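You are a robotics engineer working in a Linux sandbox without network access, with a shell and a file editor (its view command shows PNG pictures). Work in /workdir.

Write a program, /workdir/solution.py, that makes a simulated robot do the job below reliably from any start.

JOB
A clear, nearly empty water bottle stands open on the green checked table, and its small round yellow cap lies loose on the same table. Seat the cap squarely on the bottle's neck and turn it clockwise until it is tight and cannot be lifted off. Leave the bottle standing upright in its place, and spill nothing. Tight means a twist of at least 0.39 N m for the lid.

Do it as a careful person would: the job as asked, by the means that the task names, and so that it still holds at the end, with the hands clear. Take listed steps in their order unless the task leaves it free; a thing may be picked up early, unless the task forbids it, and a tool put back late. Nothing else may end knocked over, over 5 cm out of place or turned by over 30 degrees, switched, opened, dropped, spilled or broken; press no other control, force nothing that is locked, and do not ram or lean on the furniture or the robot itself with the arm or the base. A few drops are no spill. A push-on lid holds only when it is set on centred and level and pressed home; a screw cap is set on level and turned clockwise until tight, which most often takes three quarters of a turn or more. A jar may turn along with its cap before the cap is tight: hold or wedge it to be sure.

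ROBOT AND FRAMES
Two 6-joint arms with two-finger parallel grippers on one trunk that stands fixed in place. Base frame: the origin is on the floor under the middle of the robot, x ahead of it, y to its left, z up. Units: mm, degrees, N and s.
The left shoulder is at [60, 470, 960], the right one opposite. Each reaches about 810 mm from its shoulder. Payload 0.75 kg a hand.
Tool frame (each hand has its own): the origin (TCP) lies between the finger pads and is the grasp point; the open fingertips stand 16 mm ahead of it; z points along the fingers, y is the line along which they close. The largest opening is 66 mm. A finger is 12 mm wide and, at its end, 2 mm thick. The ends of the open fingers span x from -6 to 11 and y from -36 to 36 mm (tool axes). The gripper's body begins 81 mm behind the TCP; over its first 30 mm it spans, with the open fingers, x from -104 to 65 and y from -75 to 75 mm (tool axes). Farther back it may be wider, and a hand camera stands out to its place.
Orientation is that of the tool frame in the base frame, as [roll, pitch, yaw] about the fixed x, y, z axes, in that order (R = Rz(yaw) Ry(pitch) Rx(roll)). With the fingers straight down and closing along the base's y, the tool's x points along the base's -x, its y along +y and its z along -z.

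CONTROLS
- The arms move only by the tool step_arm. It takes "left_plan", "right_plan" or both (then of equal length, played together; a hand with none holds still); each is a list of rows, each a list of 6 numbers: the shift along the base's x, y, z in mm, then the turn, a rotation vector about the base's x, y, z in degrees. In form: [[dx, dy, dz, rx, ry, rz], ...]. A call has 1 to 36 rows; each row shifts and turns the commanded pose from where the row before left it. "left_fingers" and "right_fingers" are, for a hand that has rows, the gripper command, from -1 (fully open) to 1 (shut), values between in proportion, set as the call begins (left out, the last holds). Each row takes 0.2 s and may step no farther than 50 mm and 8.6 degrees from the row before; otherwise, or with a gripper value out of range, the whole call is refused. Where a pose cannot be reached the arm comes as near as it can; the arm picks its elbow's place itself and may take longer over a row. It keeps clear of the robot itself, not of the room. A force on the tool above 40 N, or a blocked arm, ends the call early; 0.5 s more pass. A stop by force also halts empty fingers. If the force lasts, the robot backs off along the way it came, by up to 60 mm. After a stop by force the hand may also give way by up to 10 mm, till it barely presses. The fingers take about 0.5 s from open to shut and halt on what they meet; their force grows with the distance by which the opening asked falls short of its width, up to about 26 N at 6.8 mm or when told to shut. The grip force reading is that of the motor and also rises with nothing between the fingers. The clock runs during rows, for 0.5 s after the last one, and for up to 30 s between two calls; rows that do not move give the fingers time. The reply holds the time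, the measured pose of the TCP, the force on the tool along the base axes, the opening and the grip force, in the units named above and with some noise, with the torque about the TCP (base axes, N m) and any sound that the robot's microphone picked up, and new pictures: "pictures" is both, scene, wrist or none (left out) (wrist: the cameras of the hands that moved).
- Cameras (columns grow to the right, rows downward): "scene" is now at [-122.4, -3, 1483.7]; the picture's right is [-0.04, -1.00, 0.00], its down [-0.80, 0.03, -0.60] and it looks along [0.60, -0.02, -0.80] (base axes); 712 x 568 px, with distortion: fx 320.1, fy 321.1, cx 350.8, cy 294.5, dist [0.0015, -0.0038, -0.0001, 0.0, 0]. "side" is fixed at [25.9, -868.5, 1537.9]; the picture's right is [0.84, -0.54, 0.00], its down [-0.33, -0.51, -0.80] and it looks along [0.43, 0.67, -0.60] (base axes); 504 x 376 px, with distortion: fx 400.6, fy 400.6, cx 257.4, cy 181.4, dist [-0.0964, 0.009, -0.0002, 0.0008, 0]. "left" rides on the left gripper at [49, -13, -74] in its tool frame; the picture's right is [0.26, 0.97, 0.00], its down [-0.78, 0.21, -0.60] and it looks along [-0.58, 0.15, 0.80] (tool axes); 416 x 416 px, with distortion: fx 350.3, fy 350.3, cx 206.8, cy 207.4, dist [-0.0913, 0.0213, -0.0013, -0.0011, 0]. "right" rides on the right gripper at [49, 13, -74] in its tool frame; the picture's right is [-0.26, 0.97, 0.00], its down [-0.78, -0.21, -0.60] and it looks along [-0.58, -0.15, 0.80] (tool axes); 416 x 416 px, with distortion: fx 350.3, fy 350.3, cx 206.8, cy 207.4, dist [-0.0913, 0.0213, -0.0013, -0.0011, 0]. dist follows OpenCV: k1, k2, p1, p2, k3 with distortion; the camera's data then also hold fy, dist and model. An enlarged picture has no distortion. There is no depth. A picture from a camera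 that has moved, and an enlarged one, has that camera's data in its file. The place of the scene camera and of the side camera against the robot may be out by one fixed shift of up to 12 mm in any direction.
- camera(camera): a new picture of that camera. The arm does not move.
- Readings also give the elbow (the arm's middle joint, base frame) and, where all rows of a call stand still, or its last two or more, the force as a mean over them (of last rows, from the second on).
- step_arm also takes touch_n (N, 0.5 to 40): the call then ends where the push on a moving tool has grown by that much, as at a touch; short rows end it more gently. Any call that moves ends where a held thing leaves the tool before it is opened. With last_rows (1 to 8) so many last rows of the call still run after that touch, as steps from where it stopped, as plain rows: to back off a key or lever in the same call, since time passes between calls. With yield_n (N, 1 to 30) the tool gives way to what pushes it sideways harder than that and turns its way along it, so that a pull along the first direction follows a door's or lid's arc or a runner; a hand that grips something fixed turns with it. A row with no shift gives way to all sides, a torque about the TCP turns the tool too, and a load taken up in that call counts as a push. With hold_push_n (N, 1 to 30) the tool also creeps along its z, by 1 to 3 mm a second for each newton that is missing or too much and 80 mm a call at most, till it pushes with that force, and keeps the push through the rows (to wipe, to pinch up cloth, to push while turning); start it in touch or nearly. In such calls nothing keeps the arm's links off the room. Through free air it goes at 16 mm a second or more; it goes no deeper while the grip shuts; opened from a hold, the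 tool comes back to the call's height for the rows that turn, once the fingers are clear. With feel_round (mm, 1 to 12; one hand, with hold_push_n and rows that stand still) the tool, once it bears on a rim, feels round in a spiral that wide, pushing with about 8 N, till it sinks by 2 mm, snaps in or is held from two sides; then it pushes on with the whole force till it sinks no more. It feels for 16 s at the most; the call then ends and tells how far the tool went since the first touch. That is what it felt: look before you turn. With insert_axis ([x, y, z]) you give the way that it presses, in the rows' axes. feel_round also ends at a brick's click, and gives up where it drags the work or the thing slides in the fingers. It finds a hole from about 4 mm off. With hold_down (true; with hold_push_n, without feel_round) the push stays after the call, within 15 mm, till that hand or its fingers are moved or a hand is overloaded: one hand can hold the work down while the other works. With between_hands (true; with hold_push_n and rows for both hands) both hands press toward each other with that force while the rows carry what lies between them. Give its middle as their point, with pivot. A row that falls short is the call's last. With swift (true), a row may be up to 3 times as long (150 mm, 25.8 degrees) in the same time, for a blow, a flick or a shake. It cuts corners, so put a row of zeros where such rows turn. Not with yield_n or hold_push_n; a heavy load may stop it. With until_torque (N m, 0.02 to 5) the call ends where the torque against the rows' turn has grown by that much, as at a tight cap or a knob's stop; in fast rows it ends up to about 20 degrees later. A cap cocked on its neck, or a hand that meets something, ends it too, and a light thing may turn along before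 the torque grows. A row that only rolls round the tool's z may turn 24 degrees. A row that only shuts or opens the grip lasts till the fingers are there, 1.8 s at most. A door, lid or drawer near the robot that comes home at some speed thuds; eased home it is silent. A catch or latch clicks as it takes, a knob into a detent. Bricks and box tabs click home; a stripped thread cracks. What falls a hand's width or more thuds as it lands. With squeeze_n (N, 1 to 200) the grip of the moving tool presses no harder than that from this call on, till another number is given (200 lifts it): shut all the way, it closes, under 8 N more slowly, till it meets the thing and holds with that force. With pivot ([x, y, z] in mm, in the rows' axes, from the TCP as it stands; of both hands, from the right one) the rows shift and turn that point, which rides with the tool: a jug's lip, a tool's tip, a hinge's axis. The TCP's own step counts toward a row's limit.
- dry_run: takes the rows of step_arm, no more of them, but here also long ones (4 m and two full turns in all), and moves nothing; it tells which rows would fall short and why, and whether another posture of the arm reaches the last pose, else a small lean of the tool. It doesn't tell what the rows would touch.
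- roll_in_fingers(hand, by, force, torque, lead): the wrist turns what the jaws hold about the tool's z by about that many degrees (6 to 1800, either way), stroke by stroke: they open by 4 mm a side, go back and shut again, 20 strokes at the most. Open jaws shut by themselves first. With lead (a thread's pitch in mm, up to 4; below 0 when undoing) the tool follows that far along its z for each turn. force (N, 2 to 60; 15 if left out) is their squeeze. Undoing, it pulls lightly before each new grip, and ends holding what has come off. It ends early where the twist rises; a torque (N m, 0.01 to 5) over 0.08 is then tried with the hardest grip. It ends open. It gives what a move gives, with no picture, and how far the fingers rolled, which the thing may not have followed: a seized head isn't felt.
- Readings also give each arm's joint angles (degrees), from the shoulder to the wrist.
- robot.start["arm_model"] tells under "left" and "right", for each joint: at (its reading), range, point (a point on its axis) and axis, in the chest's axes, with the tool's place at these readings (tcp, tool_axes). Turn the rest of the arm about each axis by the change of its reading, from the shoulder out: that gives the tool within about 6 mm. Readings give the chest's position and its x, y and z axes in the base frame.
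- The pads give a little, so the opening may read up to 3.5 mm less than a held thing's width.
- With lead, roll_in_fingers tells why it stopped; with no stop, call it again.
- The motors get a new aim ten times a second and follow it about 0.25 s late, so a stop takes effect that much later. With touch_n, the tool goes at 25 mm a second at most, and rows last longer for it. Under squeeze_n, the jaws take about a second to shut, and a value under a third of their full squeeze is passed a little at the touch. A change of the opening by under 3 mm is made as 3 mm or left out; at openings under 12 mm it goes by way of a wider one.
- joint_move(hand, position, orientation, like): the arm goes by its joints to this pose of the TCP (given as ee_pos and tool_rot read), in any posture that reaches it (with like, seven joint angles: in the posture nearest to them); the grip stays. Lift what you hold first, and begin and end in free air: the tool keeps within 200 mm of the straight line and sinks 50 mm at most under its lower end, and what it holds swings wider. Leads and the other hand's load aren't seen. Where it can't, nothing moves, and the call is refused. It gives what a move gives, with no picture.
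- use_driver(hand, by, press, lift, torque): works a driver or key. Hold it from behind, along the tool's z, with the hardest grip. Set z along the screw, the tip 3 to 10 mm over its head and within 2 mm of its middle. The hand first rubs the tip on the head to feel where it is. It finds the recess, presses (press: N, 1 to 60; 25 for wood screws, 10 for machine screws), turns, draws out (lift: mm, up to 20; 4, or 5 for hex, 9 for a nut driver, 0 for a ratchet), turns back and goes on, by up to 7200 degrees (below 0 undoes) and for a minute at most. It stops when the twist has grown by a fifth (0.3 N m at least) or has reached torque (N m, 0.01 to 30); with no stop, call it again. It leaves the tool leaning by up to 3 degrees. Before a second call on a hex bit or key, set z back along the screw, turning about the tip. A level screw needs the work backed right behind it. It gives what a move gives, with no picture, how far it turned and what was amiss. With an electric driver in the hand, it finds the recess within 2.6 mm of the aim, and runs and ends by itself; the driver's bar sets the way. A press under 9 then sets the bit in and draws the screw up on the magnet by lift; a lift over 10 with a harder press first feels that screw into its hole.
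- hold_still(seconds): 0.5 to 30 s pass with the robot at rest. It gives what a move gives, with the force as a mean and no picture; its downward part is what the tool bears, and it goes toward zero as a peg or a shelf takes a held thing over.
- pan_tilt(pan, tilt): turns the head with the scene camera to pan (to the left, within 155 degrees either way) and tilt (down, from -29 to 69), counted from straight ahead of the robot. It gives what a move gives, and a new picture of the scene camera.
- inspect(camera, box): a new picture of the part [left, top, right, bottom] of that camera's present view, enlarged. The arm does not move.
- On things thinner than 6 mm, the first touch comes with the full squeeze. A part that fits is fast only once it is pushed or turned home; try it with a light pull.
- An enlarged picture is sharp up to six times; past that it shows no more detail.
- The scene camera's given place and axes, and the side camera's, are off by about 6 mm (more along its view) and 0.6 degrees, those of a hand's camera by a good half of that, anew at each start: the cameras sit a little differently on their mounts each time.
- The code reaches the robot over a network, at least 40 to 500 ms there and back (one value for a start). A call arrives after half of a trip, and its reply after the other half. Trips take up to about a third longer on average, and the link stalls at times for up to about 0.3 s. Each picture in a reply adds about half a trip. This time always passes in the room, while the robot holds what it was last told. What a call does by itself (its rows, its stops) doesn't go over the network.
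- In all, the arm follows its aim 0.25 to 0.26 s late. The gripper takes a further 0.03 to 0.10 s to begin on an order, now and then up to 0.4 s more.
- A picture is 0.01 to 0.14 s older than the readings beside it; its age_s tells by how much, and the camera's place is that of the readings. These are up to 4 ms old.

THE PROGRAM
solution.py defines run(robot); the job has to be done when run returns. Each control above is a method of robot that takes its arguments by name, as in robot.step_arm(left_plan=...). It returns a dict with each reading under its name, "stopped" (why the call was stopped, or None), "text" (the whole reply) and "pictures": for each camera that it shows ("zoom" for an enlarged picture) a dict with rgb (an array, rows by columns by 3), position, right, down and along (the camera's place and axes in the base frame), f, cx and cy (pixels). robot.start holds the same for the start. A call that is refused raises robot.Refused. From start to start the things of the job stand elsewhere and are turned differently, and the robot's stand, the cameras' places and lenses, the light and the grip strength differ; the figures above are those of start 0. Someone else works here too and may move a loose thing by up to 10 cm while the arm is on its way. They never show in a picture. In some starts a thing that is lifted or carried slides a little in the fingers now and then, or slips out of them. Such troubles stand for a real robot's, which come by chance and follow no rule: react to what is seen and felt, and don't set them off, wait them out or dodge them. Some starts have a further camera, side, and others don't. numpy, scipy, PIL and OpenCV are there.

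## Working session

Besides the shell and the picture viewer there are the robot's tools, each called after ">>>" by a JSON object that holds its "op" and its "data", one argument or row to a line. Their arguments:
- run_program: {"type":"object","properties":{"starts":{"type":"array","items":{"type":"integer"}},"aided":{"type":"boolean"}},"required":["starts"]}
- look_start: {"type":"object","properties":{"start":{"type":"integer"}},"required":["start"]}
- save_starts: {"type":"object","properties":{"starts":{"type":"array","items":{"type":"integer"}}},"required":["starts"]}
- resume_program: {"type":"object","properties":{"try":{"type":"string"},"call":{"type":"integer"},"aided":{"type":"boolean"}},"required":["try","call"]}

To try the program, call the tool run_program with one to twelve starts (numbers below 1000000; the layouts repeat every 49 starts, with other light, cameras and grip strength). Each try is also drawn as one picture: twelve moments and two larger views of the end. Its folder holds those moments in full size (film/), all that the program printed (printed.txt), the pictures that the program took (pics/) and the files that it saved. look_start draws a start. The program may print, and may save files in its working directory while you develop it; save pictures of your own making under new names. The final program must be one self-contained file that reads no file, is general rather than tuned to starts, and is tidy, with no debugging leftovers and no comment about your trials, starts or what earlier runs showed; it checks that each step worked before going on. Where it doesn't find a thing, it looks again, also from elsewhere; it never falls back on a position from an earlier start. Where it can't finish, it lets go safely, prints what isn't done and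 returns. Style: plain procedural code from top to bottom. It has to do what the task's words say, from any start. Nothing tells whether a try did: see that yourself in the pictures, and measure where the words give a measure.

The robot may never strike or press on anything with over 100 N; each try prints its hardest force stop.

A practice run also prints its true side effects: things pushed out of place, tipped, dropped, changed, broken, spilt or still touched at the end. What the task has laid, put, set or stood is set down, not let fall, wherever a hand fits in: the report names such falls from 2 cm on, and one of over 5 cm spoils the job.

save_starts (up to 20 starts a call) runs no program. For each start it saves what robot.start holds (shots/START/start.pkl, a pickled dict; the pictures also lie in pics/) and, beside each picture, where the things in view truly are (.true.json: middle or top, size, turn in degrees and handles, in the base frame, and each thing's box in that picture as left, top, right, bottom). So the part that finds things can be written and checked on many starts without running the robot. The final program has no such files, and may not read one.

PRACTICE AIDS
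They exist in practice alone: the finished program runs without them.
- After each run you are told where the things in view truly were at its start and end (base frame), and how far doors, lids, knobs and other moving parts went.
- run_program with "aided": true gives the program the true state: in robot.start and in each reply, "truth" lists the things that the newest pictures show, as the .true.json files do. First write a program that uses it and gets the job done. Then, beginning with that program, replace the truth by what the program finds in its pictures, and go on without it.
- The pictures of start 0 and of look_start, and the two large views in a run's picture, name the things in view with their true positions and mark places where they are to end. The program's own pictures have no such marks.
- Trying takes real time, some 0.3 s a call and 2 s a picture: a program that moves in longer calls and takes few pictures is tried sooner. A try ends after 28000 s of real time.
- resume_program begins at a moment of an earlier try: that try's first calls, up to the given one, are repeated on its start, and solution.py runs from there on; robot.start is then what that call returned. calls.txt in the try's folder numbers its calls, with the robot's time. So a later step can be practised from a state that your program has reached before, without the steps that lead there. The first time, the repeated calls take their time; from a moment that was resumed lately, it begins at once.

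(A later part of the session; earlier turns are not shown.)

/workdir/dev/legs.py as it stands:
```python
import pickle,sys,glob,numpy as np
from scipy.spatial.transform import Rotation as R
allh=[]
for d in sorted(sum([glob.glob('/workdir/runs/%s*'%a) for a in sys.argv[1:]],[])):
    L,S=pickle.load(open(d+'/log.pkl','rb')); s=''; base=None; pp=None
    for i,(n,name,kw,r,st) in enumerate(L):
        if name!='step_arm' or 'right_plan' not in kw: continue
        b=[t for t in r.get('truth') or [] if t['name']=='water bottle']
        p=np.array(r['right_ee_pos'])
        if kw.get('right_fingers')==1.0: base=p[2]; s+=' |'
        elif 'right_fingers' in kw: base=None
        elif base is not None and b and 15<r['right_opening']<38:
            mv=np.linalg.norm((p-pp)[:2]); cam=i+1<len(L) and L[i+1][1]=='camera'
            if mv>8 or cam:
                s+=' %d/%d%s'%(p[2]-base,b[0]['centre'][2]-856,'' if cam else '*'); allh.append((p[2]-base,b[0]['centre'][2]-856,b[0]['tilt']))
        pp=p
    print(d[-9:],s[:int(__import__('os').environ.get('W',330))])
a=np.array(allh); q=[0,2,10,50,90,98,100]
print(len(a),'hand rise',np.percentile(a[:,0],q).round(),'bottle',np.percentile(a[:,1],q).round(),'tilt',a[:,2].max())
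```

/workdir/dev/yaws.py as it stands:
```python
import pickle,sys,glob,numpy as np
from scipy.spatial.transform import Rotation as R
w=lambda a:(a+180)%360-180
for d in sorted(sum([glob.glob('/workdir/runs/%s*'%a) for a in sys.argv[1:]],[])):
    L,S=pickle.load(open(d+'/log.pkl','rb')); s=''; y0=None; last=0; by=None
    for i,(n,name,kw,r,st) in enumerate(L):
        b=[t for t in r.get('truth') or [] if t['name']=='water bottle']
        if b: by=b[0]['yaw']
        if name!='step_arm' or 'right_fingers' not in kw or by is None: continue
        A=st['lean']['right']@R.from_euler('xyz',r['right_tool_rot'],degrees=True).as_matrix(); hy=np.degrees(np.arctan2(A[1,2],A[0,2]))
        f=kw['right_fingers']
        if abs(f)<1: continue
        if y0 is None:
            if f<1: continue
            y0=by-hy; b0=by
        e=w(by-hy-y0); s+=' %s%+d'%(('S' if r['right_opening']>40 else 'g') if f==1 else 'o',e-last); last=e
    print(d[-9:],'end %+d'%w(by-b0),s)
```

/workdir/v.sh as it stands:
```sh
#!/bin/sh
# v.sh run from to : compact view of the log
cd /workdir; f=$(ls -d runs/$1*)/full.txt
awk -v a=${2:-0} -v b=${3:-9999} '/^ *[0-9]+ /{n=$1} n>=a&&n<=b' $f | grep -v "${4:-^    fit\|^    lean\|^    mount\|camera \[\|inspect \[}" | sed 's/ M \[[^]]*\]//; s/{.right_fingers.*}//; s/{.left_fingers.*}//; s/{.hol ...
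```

>>> {"op": "run_program", "data": {
  "starts": [401723,491884,999,17,1363,590352],
  "aided": true
}}

```text
start 401723: the program ran to its end; ended at 627 s after 486 calls; force stops 0; side effects: none; picture: runs/043_start401723/film.png
truly, at the start (base frame, mm): water bottle middle [477.0, -77.0, 856.0], turned -81.0 degrees; lid middle [450.0, 50.0, 756.0], turned -90.0 degrees; pen button middle [537.0, -167.0, 755.0], slid to -0.0 (shut 0.0, open 5.0)
truly, at the end (base frame, mm): water bottle middle [482.0, -81.0, 856.0], turned -90.0 degrees; lid middle [482.0, -81.0, 960.0], turned 49.0 degrees; notebook leaf middle [654.0, -422.0, 750.0], its own corners [[561.0, -357.0, 750.0], [561.0, -487.0, 750.0], [746.0, -487.0, 752.0], [746.0, -357.0, 752.0]], 100% lying open; pen button middle [537.0, -167.0, 755.0], slid to -0.0 (shut 0.0, open 5.0)
truly, parts that move: pen button slides from 0 (shut) to 5 (open) mm: -0 at the start, -0 to -0 on the way, -0 at the end; printer power button slides from 0 (shut) to 2 (open) mm: -0 at the start, -0 to -0 on the way, -0 at the end; printer test button slides from 0 (shut) to 2 (open) mm: -0 at the start, -0 to -0 on the way, -0 at the end; printer feed button slides from 0 (shut) to 2 (open) mm: -0 at the start, -0 to -0 on the way, -0 at the end; printer lid turns from 0 (shut) to 112 (open) degrees: 0.3 at the start, 0.3 to 0.3 on the way, 0.3 at the end; lid release button slides from 0 (shut) to 3 (open) mm: -0 at the start, -0 to -0 on the way, -0 at the end; dispenser roller turns from 0 (shut) to 360 (open) degrees: 0 at the start, 0 to 0 on the way, 0 at the end; dispenser roller turns from 0 (shut) to 360 (open) degrees: 0 at the start, 0 to 0 on the way, 0 at the end
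[125] Gripping the bottle again: the bottle has slid in the fingers
[151] Gripping the bottle again: the bottle has slid in the fingers
[176] Gripping the bottle again: the bottle has slid in the fingers
[343] The cap is tight, with 0.54 N m.
[371] Gripping the bottle again: the bottle has slid in the fingers
[394] Gripping the bottle again: the bottle has slid in the fingers
[484] The bottle stands in its place, within 7 mm.

start 491884: the program ran to its end; ended at 493 s after 325 calls; force stops 0; side effects: none; picture: runs/043_start491884/film.png
truly, at the start (base frame, mm): water bottle middle [393.0, -57.0, 856.0], turned 4.0 degrees; lid middle [400.0, 150.0, 756.0], turned -90.0 degrees; full paper roll middle [618.0, 183.0, 778.0], turned 60.0 degrees; ballpoint pen middle [554.0, -48.0, 755.0], turned -73.0 degrees; printer feed button middle [648.0, 63.0, 796.0], slid to -0.0 (shut 0.0, open 2.0)
truly, at the end (base frame, mm): water bottle middle [392.0, -54.0, 856.0], turned 9.0 degrees; lid middle [392.0, -54.0, 960.0], turned 59.0 degrees; notebook leaf middle [604.0, -322.0, 750.0], its own corners [[511.0, -257.0, 750.0], [511.0, -387.0, 750.0], [696.0, -387.0, 752.0], [696.0, -257.0, 752.0]], 100% lying open; packing tape roll middle [594.0, 421.0, 776.0], turned -34.0 degrees; packing tape roll middle [577.0, 552.0, 776.0], turned -38.0 degrees; tape dispenser middle [627.0, 404.0, 783.0], turned -34.0 degrees; tape dispenser middle [609.0, 533.0, 783.0], turned -38.0 degrees
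truly, parts that move: printer feed button slides from 0 (shut) to 2 (open) mm: -0 at the start, -0 to -0 on the way, -0 at the end; printer power button slides from 0 (shut) to 2 (open) mm: -0 at the start, -0 to -0 on the way, -0 at the end; printer test button slides from 0 (shut) to 2 (open) mm: -0 at the start, -0 to -0 on the way, -0 at the end; pen button slides from 0 (shut) to 5 (open) mm: -0 at the start, -0 to -0 on the way, -0 at the end; printer lid turns from 0 (shut) to 112 (open) degrees: 0.3 at the start, 0.3 to 0.3 on the way, 0.3 at the end; lid release button slides from 0 (shut) to 3 (open) mm: -0 at the start, -0 to -0 on the way, -0 at the end; dispenser roller turns from 0 (shut) to 360 (open) degrees: 0 at the start, 0 to 0 on the way, 0 at the end; dispenser roller turns from 0 (shut) to 360 (open) degrees: 0 at the start, 0 to 0 on the way, 0 at the end
[62] Gripping the bottle again: the bottle has slid in the fingers
[191] The cap is tight, with 0.58 N m.
[220] Gripping the bottle again: the bottle has slid in the fingers
[269] Gripping the bottle again: the bottle has slid in the fingers
[323] The bottle stands in its place, within 4 mm.

start 999: the program ran to its end; ended at 502 s after 403 calls; force stops 0; side effects: none; picture: runs/043_start999/film.png
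truly, at the start (base frame, mm): water bottle middle [553.0, -45.0, 856.0], turned 118.0 degrees; lid middle [400.0, 50.0, 756.0], turned -90.0 degrees; pen button middle [487.0, -167.0, 755.0], slid to -0.0 (shut 0.0, open 5.0); ballpoint pen middle [554.0, -148.0, 755.0], turned -73.0 degrees; full paper roll middle [618.0, 83.0, 778.0], turned 60.0 degrees; packing tape roll middle [594.0, 321.0, 776.0], turned -34.0 degrees; tape dispenser middle [627.0, 304.0, 783.0], turned -34.0 degrees
truly, at the end (base frame, mm): water bottle middle [555.0, -43.0, 856.0], turned 120.0 degrees; notebook leaf middle [604.0, -422.0, 750.0], its own corners [[511.0, -357.0, 750.0], [511.0, -487.0, 750.0], [696.0, -487.0, 752.0], [696.0, -357.0, 752.0]], 100% lying open; lid middle [555.0, -43.0, 960.0], turned 46.0 degrees; packing tape roll middle [577.0, 452.0, 776.0], turned -38.0 degrees; pen button middle [487.0, -167.0, 755.0], slid to -0.0 (shut 0.0, open 5.0); tape dispenser middle [609.0, 433.0, 783.0], turned -38.0 degrees; packing tape roll middle [594.0, 321.0, 776.0], turned -34.0 degrees; ballpoint pen middle [554.0, -148.0, 755.0], turned -73.0 degrees
truly, parts that move: pen button slides from 0 (shut) to 5 (open) mm: -0 at the start, -0 to -0 on the way, -0 at the end; dispenser roller turns from 0 (shut) to 360 (open) degrees: 0 at the start, 0 to 0 on the way, 0 at the end; printer power button slides from 0 (shut) to 2 (open) mm: -0 at the start, -0 to -0 on the way, -0 at the end; printer lid turns from 0 (shut) to 112 (open) degrees: 0.3 at the start, 0.3 to 0.3 on the way, 0.3 at the end; lid release button slides from 0 (shut) to 3 (open) mm: -0 at the start, -0 to -0 on the way, -0 at the end; printer test button slides from 0 (shut) to 2 (open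) mm: -0 at the start, -0 to -0 on the way, -0 at the end; printer feed button slides from 0 (shut) to 2 (open) mm: -0 at the start, -0 to -0 on the way, -0 at the end; dispenser roller turns from 0 (shut) to 360 (open) degrees: 0 at the start, 0 to 0 on the way, 0 at the end
[138] Gripping the bottle again: the bottle has slid in the fingers
[159] Gripping the bottle again: the bottle has slid in the fingers
[293] The cap is tight, with 0.62 N m.
[322] Gripping the bottle again: the bottle has slid in the fingers
[401] The bottle stands in its place, within 3 mm.

start 17: the program ran to its end; ended at 526 s after 343 calls; force stops 0; side effects: none; picture: runs/043_start17/film.png
truly, at the start (base frame, mm): water bottle middle [492.0, -184.0, 856.0], turned -54.0 degrees; lid middle [450.0, 100.0, 756.0], turned -90.0 degrees
truly, at the end (base frame, mm): water bottle middle [494.0, -175.0, 856.0], turned -59.0 degrees; lid middle [494.0, -175.0, 960.0], turned 50.0 degrees; notebook leaf middle [654.0, -371.0, 750.0], its own corners [[562.0, -307.0, 750.0], [562.0, -437.0, 750.0], [746.0, -436.0, 752.0], [746.0, -306.0, 752.0]], 100% lying open
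truly, parts that move: pen button slides from 0 (shut) to 5 (open) mm: -0 at the start, -0 to -0 on the way, -0 at the end; printer power button slides from 0 (shut) to 2 (open) mm: -0 at the start, -0 to -0 on the way, -0 at the end; printer test button slides from 0 (shut) to 2 (open) mm: -0 at the start, -0 to -0 on the way, -0 at the end; printer feed button slides from 0 (shut) to 2 (open) mm: -0 at the start, -0 to -0 on the way, -0 at the end; printer lid turns from 0 (shut) to 112 (open) degrees: 0.3 at the start, 0.3 to 0.3 on the way, 0.3 at the end; lid release button slides from 0 (shut) to 3 (open) mm: -0 at the start, -0 to -0 on the way, -0 at the end; dispenser roller turns from 0 (shut) to 360 (open) degrees: 0 at the start, 0 to 0 on the way, 0 at the end; dispenser roller turns from 0 (shut) to 360 (open) degrees: 0 at the start, 0 to 0 on the way, 0 at the end
[65] Gripping the bottle again: the bottle has slid in the fingers
[222] The cap is tight, with 0.56 N m.
[250] Gripping the bottle again: the bottle has slid in the fingers
[341] The bottle stands in its place, within 10 mm.

start 1363: the program ran to its end; ended at 495 s after 419 calls; force stops 0; side effects: none; picture: runs/043_start1363/film.png
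truly, at the start (base frame, mm): water bottle middle [559.0, 98.0, 856.0], turned -136.0 degrees; lid middle [450.0, 150.0, 756.0], turned -90.0 degrees; pen button middle [537.0, -67.0, 755.0], slid to -0.0 (shut 0.0, open 5.0); full paper roll middle [668.0, 183.0, 778.0], turned 60.0 degrees; ballpoint pen middle [604.0, -48.0, 755.0], turned -73.0 degrees
truly, at the end (base frame, mm): water bottle middle [560.0, 99.0, 856.0], turned -128.0 degrees; notebook leaf middle [654.0, -322.0, 750.0], its own corners [[561.0, -257.0, 750.0], [561.0, -387.0, 750.0], [746.0, -387.0, 752.0], [746.0, -257.0, 752.0]], 100% lying open; lid middle [560.0, 99.0, 960.0], turned 43.0 degrees
truly, parts that move: pen button slides from 0 (shut) to 5 (open) mm: -0 at the start, -0 to -0 on the way, -0 at the end; printer power button slides from 0 (shut) to 2 (open) mm: -0 at the start, -0 to -0 on the way, -0 at the end; printer test button slides from 0 (shut) to 2 (open) mm: -0 at the start, -0 to -0 on the way, -0 at the end; printer feed button slides from 0 (shut) to 2 (open) mm: -0 at the start, -0 to -0 on the way, -0 at the end; printer lid turns from 0 (shut) to 112 (open) degrees: 0.3 at the start, 0.3 to 0.3 on the way, 0.3 at the end; lid release button slides from 0 (shut) to 3 (open) mm: -0 at the start, -0 to -0 on the way, -0 at the end; dispenser roller turns from 0 (shut) to 360 (open) degrees: 0 at the start, 0 to 0 on the way, 0 at the end; dispenser roller turns from 0 (shut) to 360 (open) degrees: 0 at the start, 0 to 0 on the way, 0 at the end
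[42] Gripping the bottle again: the bottle has slid in the fingers
[67] Gripping the bottle again: the bottle has slid in the fingers
[180] Gripping the bottle again: the bottle has slid in the fingers
[312] The cap is tight, with 0.53 N m.
[365] Gripping the bottle again: the bottle has slid in the fingers
[417] The bottle stands in its place, within 2 mm.

start 590352: the program ran to its end; ended at 571 s after 499 calls; force stops 0; side effects: none; picture: runs/043_start590352/film.png
truly, at the start (base frame, mm): water bottle middle [586.0, 13.0, 856.0], turned -172.0 degrees; lid middle [500.0, 100.0, 756.0], turned -90.0 degrees; pen button middle [587.0, -117.0, 755.0], slid to -0.0 (shut 0.0, open 5.0)
truly, at the end (base frame, mm): water bottle middle [592.0, 16.0, 856.0], turned 167.0 degrees
truly, parts that move: pen button slides from 0 (shut) to 5 (open) mm: -0 at the start, -0 to -0 on the way, -0 at the end; printer power button slides from 0 (shut) to 2 (open) mm: -0 at the start, -0 to -0 on the way, -0 at the end; printer test button slides from 0 (shut) to 2 (open) mm: -0 at the start, -0 to -0 on the way, -0 at the end; printer feed button slides from 0 (shut) to 2 (open) mm: -0 at the start, -0 to -0 on the way, -0 at the end; printer lid turns from 0 (shut) to 112 (open) degrees: 0.3 at the start, 0.3 to 0.3 on the way, 0.3 at the end; lid release button slides from 0 (shut) to 3 (open) mm: -0 at the start, -0 to -0 on the way, -0 at the end; dispenser roller turns from 0 (shut) to 360 (open) degrees: 0 at the start, 0 to 0 on the way, 0 at the end; dispenser roller turns from 0 (shut) to 360 (open) degrees: 0 at the start, 0 to 0 on the way, 0 at the end
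[150] Gripping the bottle again: the bottle has slid in the fingers
[191] Gripping the bottle again: the bottle has slid in the fingers
[335] The cap is tight, with 0.55 N m.
[362] Gripping the bottle again: the bottle has slid in the fingers
[398] Gripping the bottle again: the bottle has slid in the fingers
[411] Taking the bottle again: the thing before the right hand is not where it was
[497] The bottle stands in its place, within 7 mm.
```

```bash
cd /workdir && W=200 python3 dev/legs.py 043; N=5 python3 dev/lapse.py 043; python3 dev/yaws.py 043 | cut -c1-200; ./v.sh 043_start590352 384 412 "^    lean\|^    mount\|camera \[\|inspect \[" | sed 's/| lid.*//' | cut -c1-150
```

```text
start1363  | 13/10 | | 17/22 17/21 18/22 21/25 25/29* 22/26 18/22 20/24 21/25 23/27* 15/20 10/14 19/23 20/24 19/23 | | 13/14 18/19 15/16 14/14 14/15 13/13 12/12 11/11 9/9* 13/13 26/26* 17/17 17/17 17/16 | | | 1
3_start17  | 17/16 19/1* | 17/18 20/20 23/24* 14/15 15/16 16/16 16/17 16/17 15/16 13/14 14/16 14/15 14/15 12/13 11/12 13/14 | | | | 13/13 19/20 19/19 20/20 21/21 24/24* 17/17 7/7* 16/17 20/20 20/20 22/23 23/23 
art401723  | 18/16 21/19 23/20 24/22* 22/19 10/8 20/18 21/18 23/21 | 16/16 19/1* | 12/13 18/16 19/1* | 14/15 22/1* | 11/12 20/20 15/15 15/15 15/16 15/16 15/15 15/15 12/13 13/13 12/12 10/11* 11/12 15/15 | | | | 
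art491884  | 18/17 21/21 16/11* | 15/16 23/24 16/16 17/17 15/15 13/13 12/11 15/14 | | | 21/1 | 11/11 22/21 23/23 25/25* 21/22 7/8* 15/16 19/20 23/24 24/25* | 15/16 18/19 20/21 20/22 19/21
art590352  | 19/16 22/19 25/22* 24/20 20/17 23/20 24/21 27/24* 24/21 10/7* 16/13 20/17 21/18 24/21 20/17 | 16/17 17/18 17/17 14/14 14/14 13/13 13/13 12/12 12/12 11/5* | 15/16 31/1* | 15/16 30/31* 18/19 16/16 15
_start999  | 15/16 20/21 24/25* 23/24 15/16 18/19 21/21 22/23 23/23 24/24* 23/23 17/17 20/20 20/20 | 15/15 17/18 16/17 16/12* | 11/12 17/18 20/1* | 15/15 19/19 15/14 14/13 13/13 12/11 13/12 12/11 10/10 10/9 17/
240 hand rise [ 4.  9. 12. 18. 24. 26. 31.] bottle [ 1.  1. 11. 17. 23. 26. 31.] tilt 4.0
15 lapses;  vel xyz (mm/s) | shift of the middle in the hand xyz | tilt | opening
043_start590352  391  v    1   14   -9 | d  -24    2   10 | t 1 | 31>28
043_start1363    180  v   11   -2    0 | d  -11    0    0 | t 1 | 29>22
043_start17      250  v   11    0    0 | d  -10    0   -1 | t 0 | 31>25
043_start401723  371  v   20    0    0 | d  -19   -7    2 | t 4 | 33>27
043_start1363     67  v   17    1    1 | d  -16    0   -2 | t 0 | 29>21
043_start17       65  v    2   -9   15 | d  -17    0    0 | t 2 | 28>22
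043_start401723  176  v    5    0   18 | d  -22    1   -6 | t 1 | 29>20
043_start590352  187  v   12   -2   19 | d  -30    3    6 | t 1 | 30>22
043_start401723  151  v    0    1   20 | d  -16    1   -4 | t 2 | 28>21
043_start401723  125  v    1    0   21 | d  -17    0   -7 | t 1 | 28>20
043_start999     159  v    2    3   21 | d  -20    0    4 | t 1 | 30>22
max dz 10.0 max tilt 4.0
start1363 end +7  g+0 o+5 g+0 o+0 g+0 o+0 g+0 o+0 g+0 o+0 g+0 o+0 S+0 o+0 g+0 o+0 g+1 o+0 o+0 o-9
3_start17 end -4  g+0 o-4 g+0 o+0 g+0 o+0 S+0 o+0 g+1 o+0 g+0 o+0 o+0 o+0
art401723 end -8  g+0 o-5 g+0 o-2 g+0 o-1 g+0 o-1 g+0 o+1 g+0 o+0 S+0 o+0 g+0 o+1 g+0 o+0 g+0 o+0 o+0 o+0
art491884 end +4  g+0 o+3 g+0 o+0 g+0 o+0 S+0 o-1 g+1 o+2 g+0 o-1 g+0 o-1 o+0 o+10
art590352 end -21  g+0 o-6 g+0 o+0 g+0 o+0 g+0 o+0 g+0 o+0 S+0 o-1 g+0 o+1 g+0 o-11 o+0 g+0 o+0 o+0 o+0
_start999 end +1  g+0 o+0 g+0 o+0 g+0 o-3 g+0 o+3 g+0 o+0 S+0 o-10 g+0 o+9 g+0 o+0 o+0 o+0
384 447.6 R [451.8,155.7,945.1] q7 38.3 F [-0.5,-0.5,-9.4] op 31.0/33.3 | bottle [444,148,866] y179 t1 
385 448.9 R [454.7,154.6,951.2] q7 37.7 F [1.5,4.1,-10.1] op 31.0/33.5 | bottle [448,148,872] y179 t1 
 fit capped 23053 0.95 [451.3 144.9 969.5] 1.0
388 451.5 R [471.9,138.7,958.4] q7 40.7 F [14.4,20.3,-11.2] op 31.0/32.6 | bottle [465,133,879] y179 t2 
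 fit capped 23048 0.96 [468.6 128.6 976.5] 1.0
391 454.3 R [486.8,121.0,959.8] q7 43.1 F [17.8,21.3,-4.2] op 28.5/33.0 | bottle [484,125,857] y178 t1 
392 455.7 R [487.7,119.4,959.6] q7 42.3 F [14.2,16.8,0.5] op 28.5/33.1 | bottle [485,124,857] y178 t1 
393 457.1 R [486.1,121.1,959.6] q7 42.3 F [-2.8,-3.8,1.0] op 28.5/33.1 | bottle [484,125,857] y178 t1 
394 458.4 R [486.7,121.6,959.8] q7 42.6 F [-13.8,-12.4,4.7] op 28.5/32.7 | bottle [485,125,857] y178 t1 
395 459.8 R [487.3,121.0,959.7] q7 42.0 F [-2.8,-1.0,7.7] op 28.5/32.9 | bottle [486,125,857] y178 t1 
 fit capped 12216 0.93 [487.6 125. 953.2] 0.62
 fit capped 48508 0.92 [487.9 124.9 953. ] 0.5
Gripping the bottle again: the bottle has slid in the fingers
399 461.6 R [488.5,120.3,959.6] q7 41.1 F [0.4,1.5,9.0] op 28.2/32.9 | bottle [486,124,857] y177 t1 
400 462.9 R [488.8,119.9,959.5] q7 40.4 F [-8.4,-7.5,11.2] op 28.2/33.2 | bottle [486,124,857] y178 t1 
401 464.3 R [489.6,120.9,959.3] q7 40.1 F [-12.3,-11.9,13.3] op 28.2/32.7 | bottle [487,125,857] y178 t1 
402 465.6 R [489.6,120.9,959.2] q7 39.4 F [-6.9,-5.5,13.9] op 28.2/32.9 | bottle [487,124,857] y178 t1 
403 467.0 R [489.6,120.9,959.2] q7 38.7 F [-10.0,-10.1,17.2] op 28.2/33.2 | bottle [487,124,857] y178 t1 
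404 468.4 R [489.8,120.9,959.0] q7 38.0 F [-9.1,-6.9,18.3] op 28.2/32.8 | bottle [487,124,857] y178 t1 
405 469.3 R [489.5,121.2,959.1] q7 38.6 F [4.9,7.2,9.2] op 28.2/33.0 | bottle [487,125,857] y178 t1 
406 471.1 R [489.6,121.2,959.1] q7 38.7 F [4.0,3.5,0.1] op 66.0/0.0 | bottle [507,122,857] y167 t2 
407 472.5 R [493.4,114.5,903.5] q7 36.5 F [-10.3,-11.4,8.7] op 66.0/0.0 | bottle [499,123,858] y167 t6 
408 474.0 R [488.1,119.2,901.0] q7 39.9 F [6.0,5.5,-9.3] op 66.0/0.0 | bottle [493,128,859] y167 t10 
409 475.6 R [489.8,121.0,936.0] q7 39.9 F [7.9,7.2,-9.1] op 66.0/0.0 | bottle [506,123,857] y167 t3 
 fit capped 22966 0.94 [506.7 126.6 953.5] 0.91
Taking the bottle again: the thing before the right hand is not where it was
412 477.7 R [489.6,121.1,937.2] q7 39.9 F [8.8,6.8,-7.9] op 66.0/0.1 | bottle [506,123,857] y167 t3 
```

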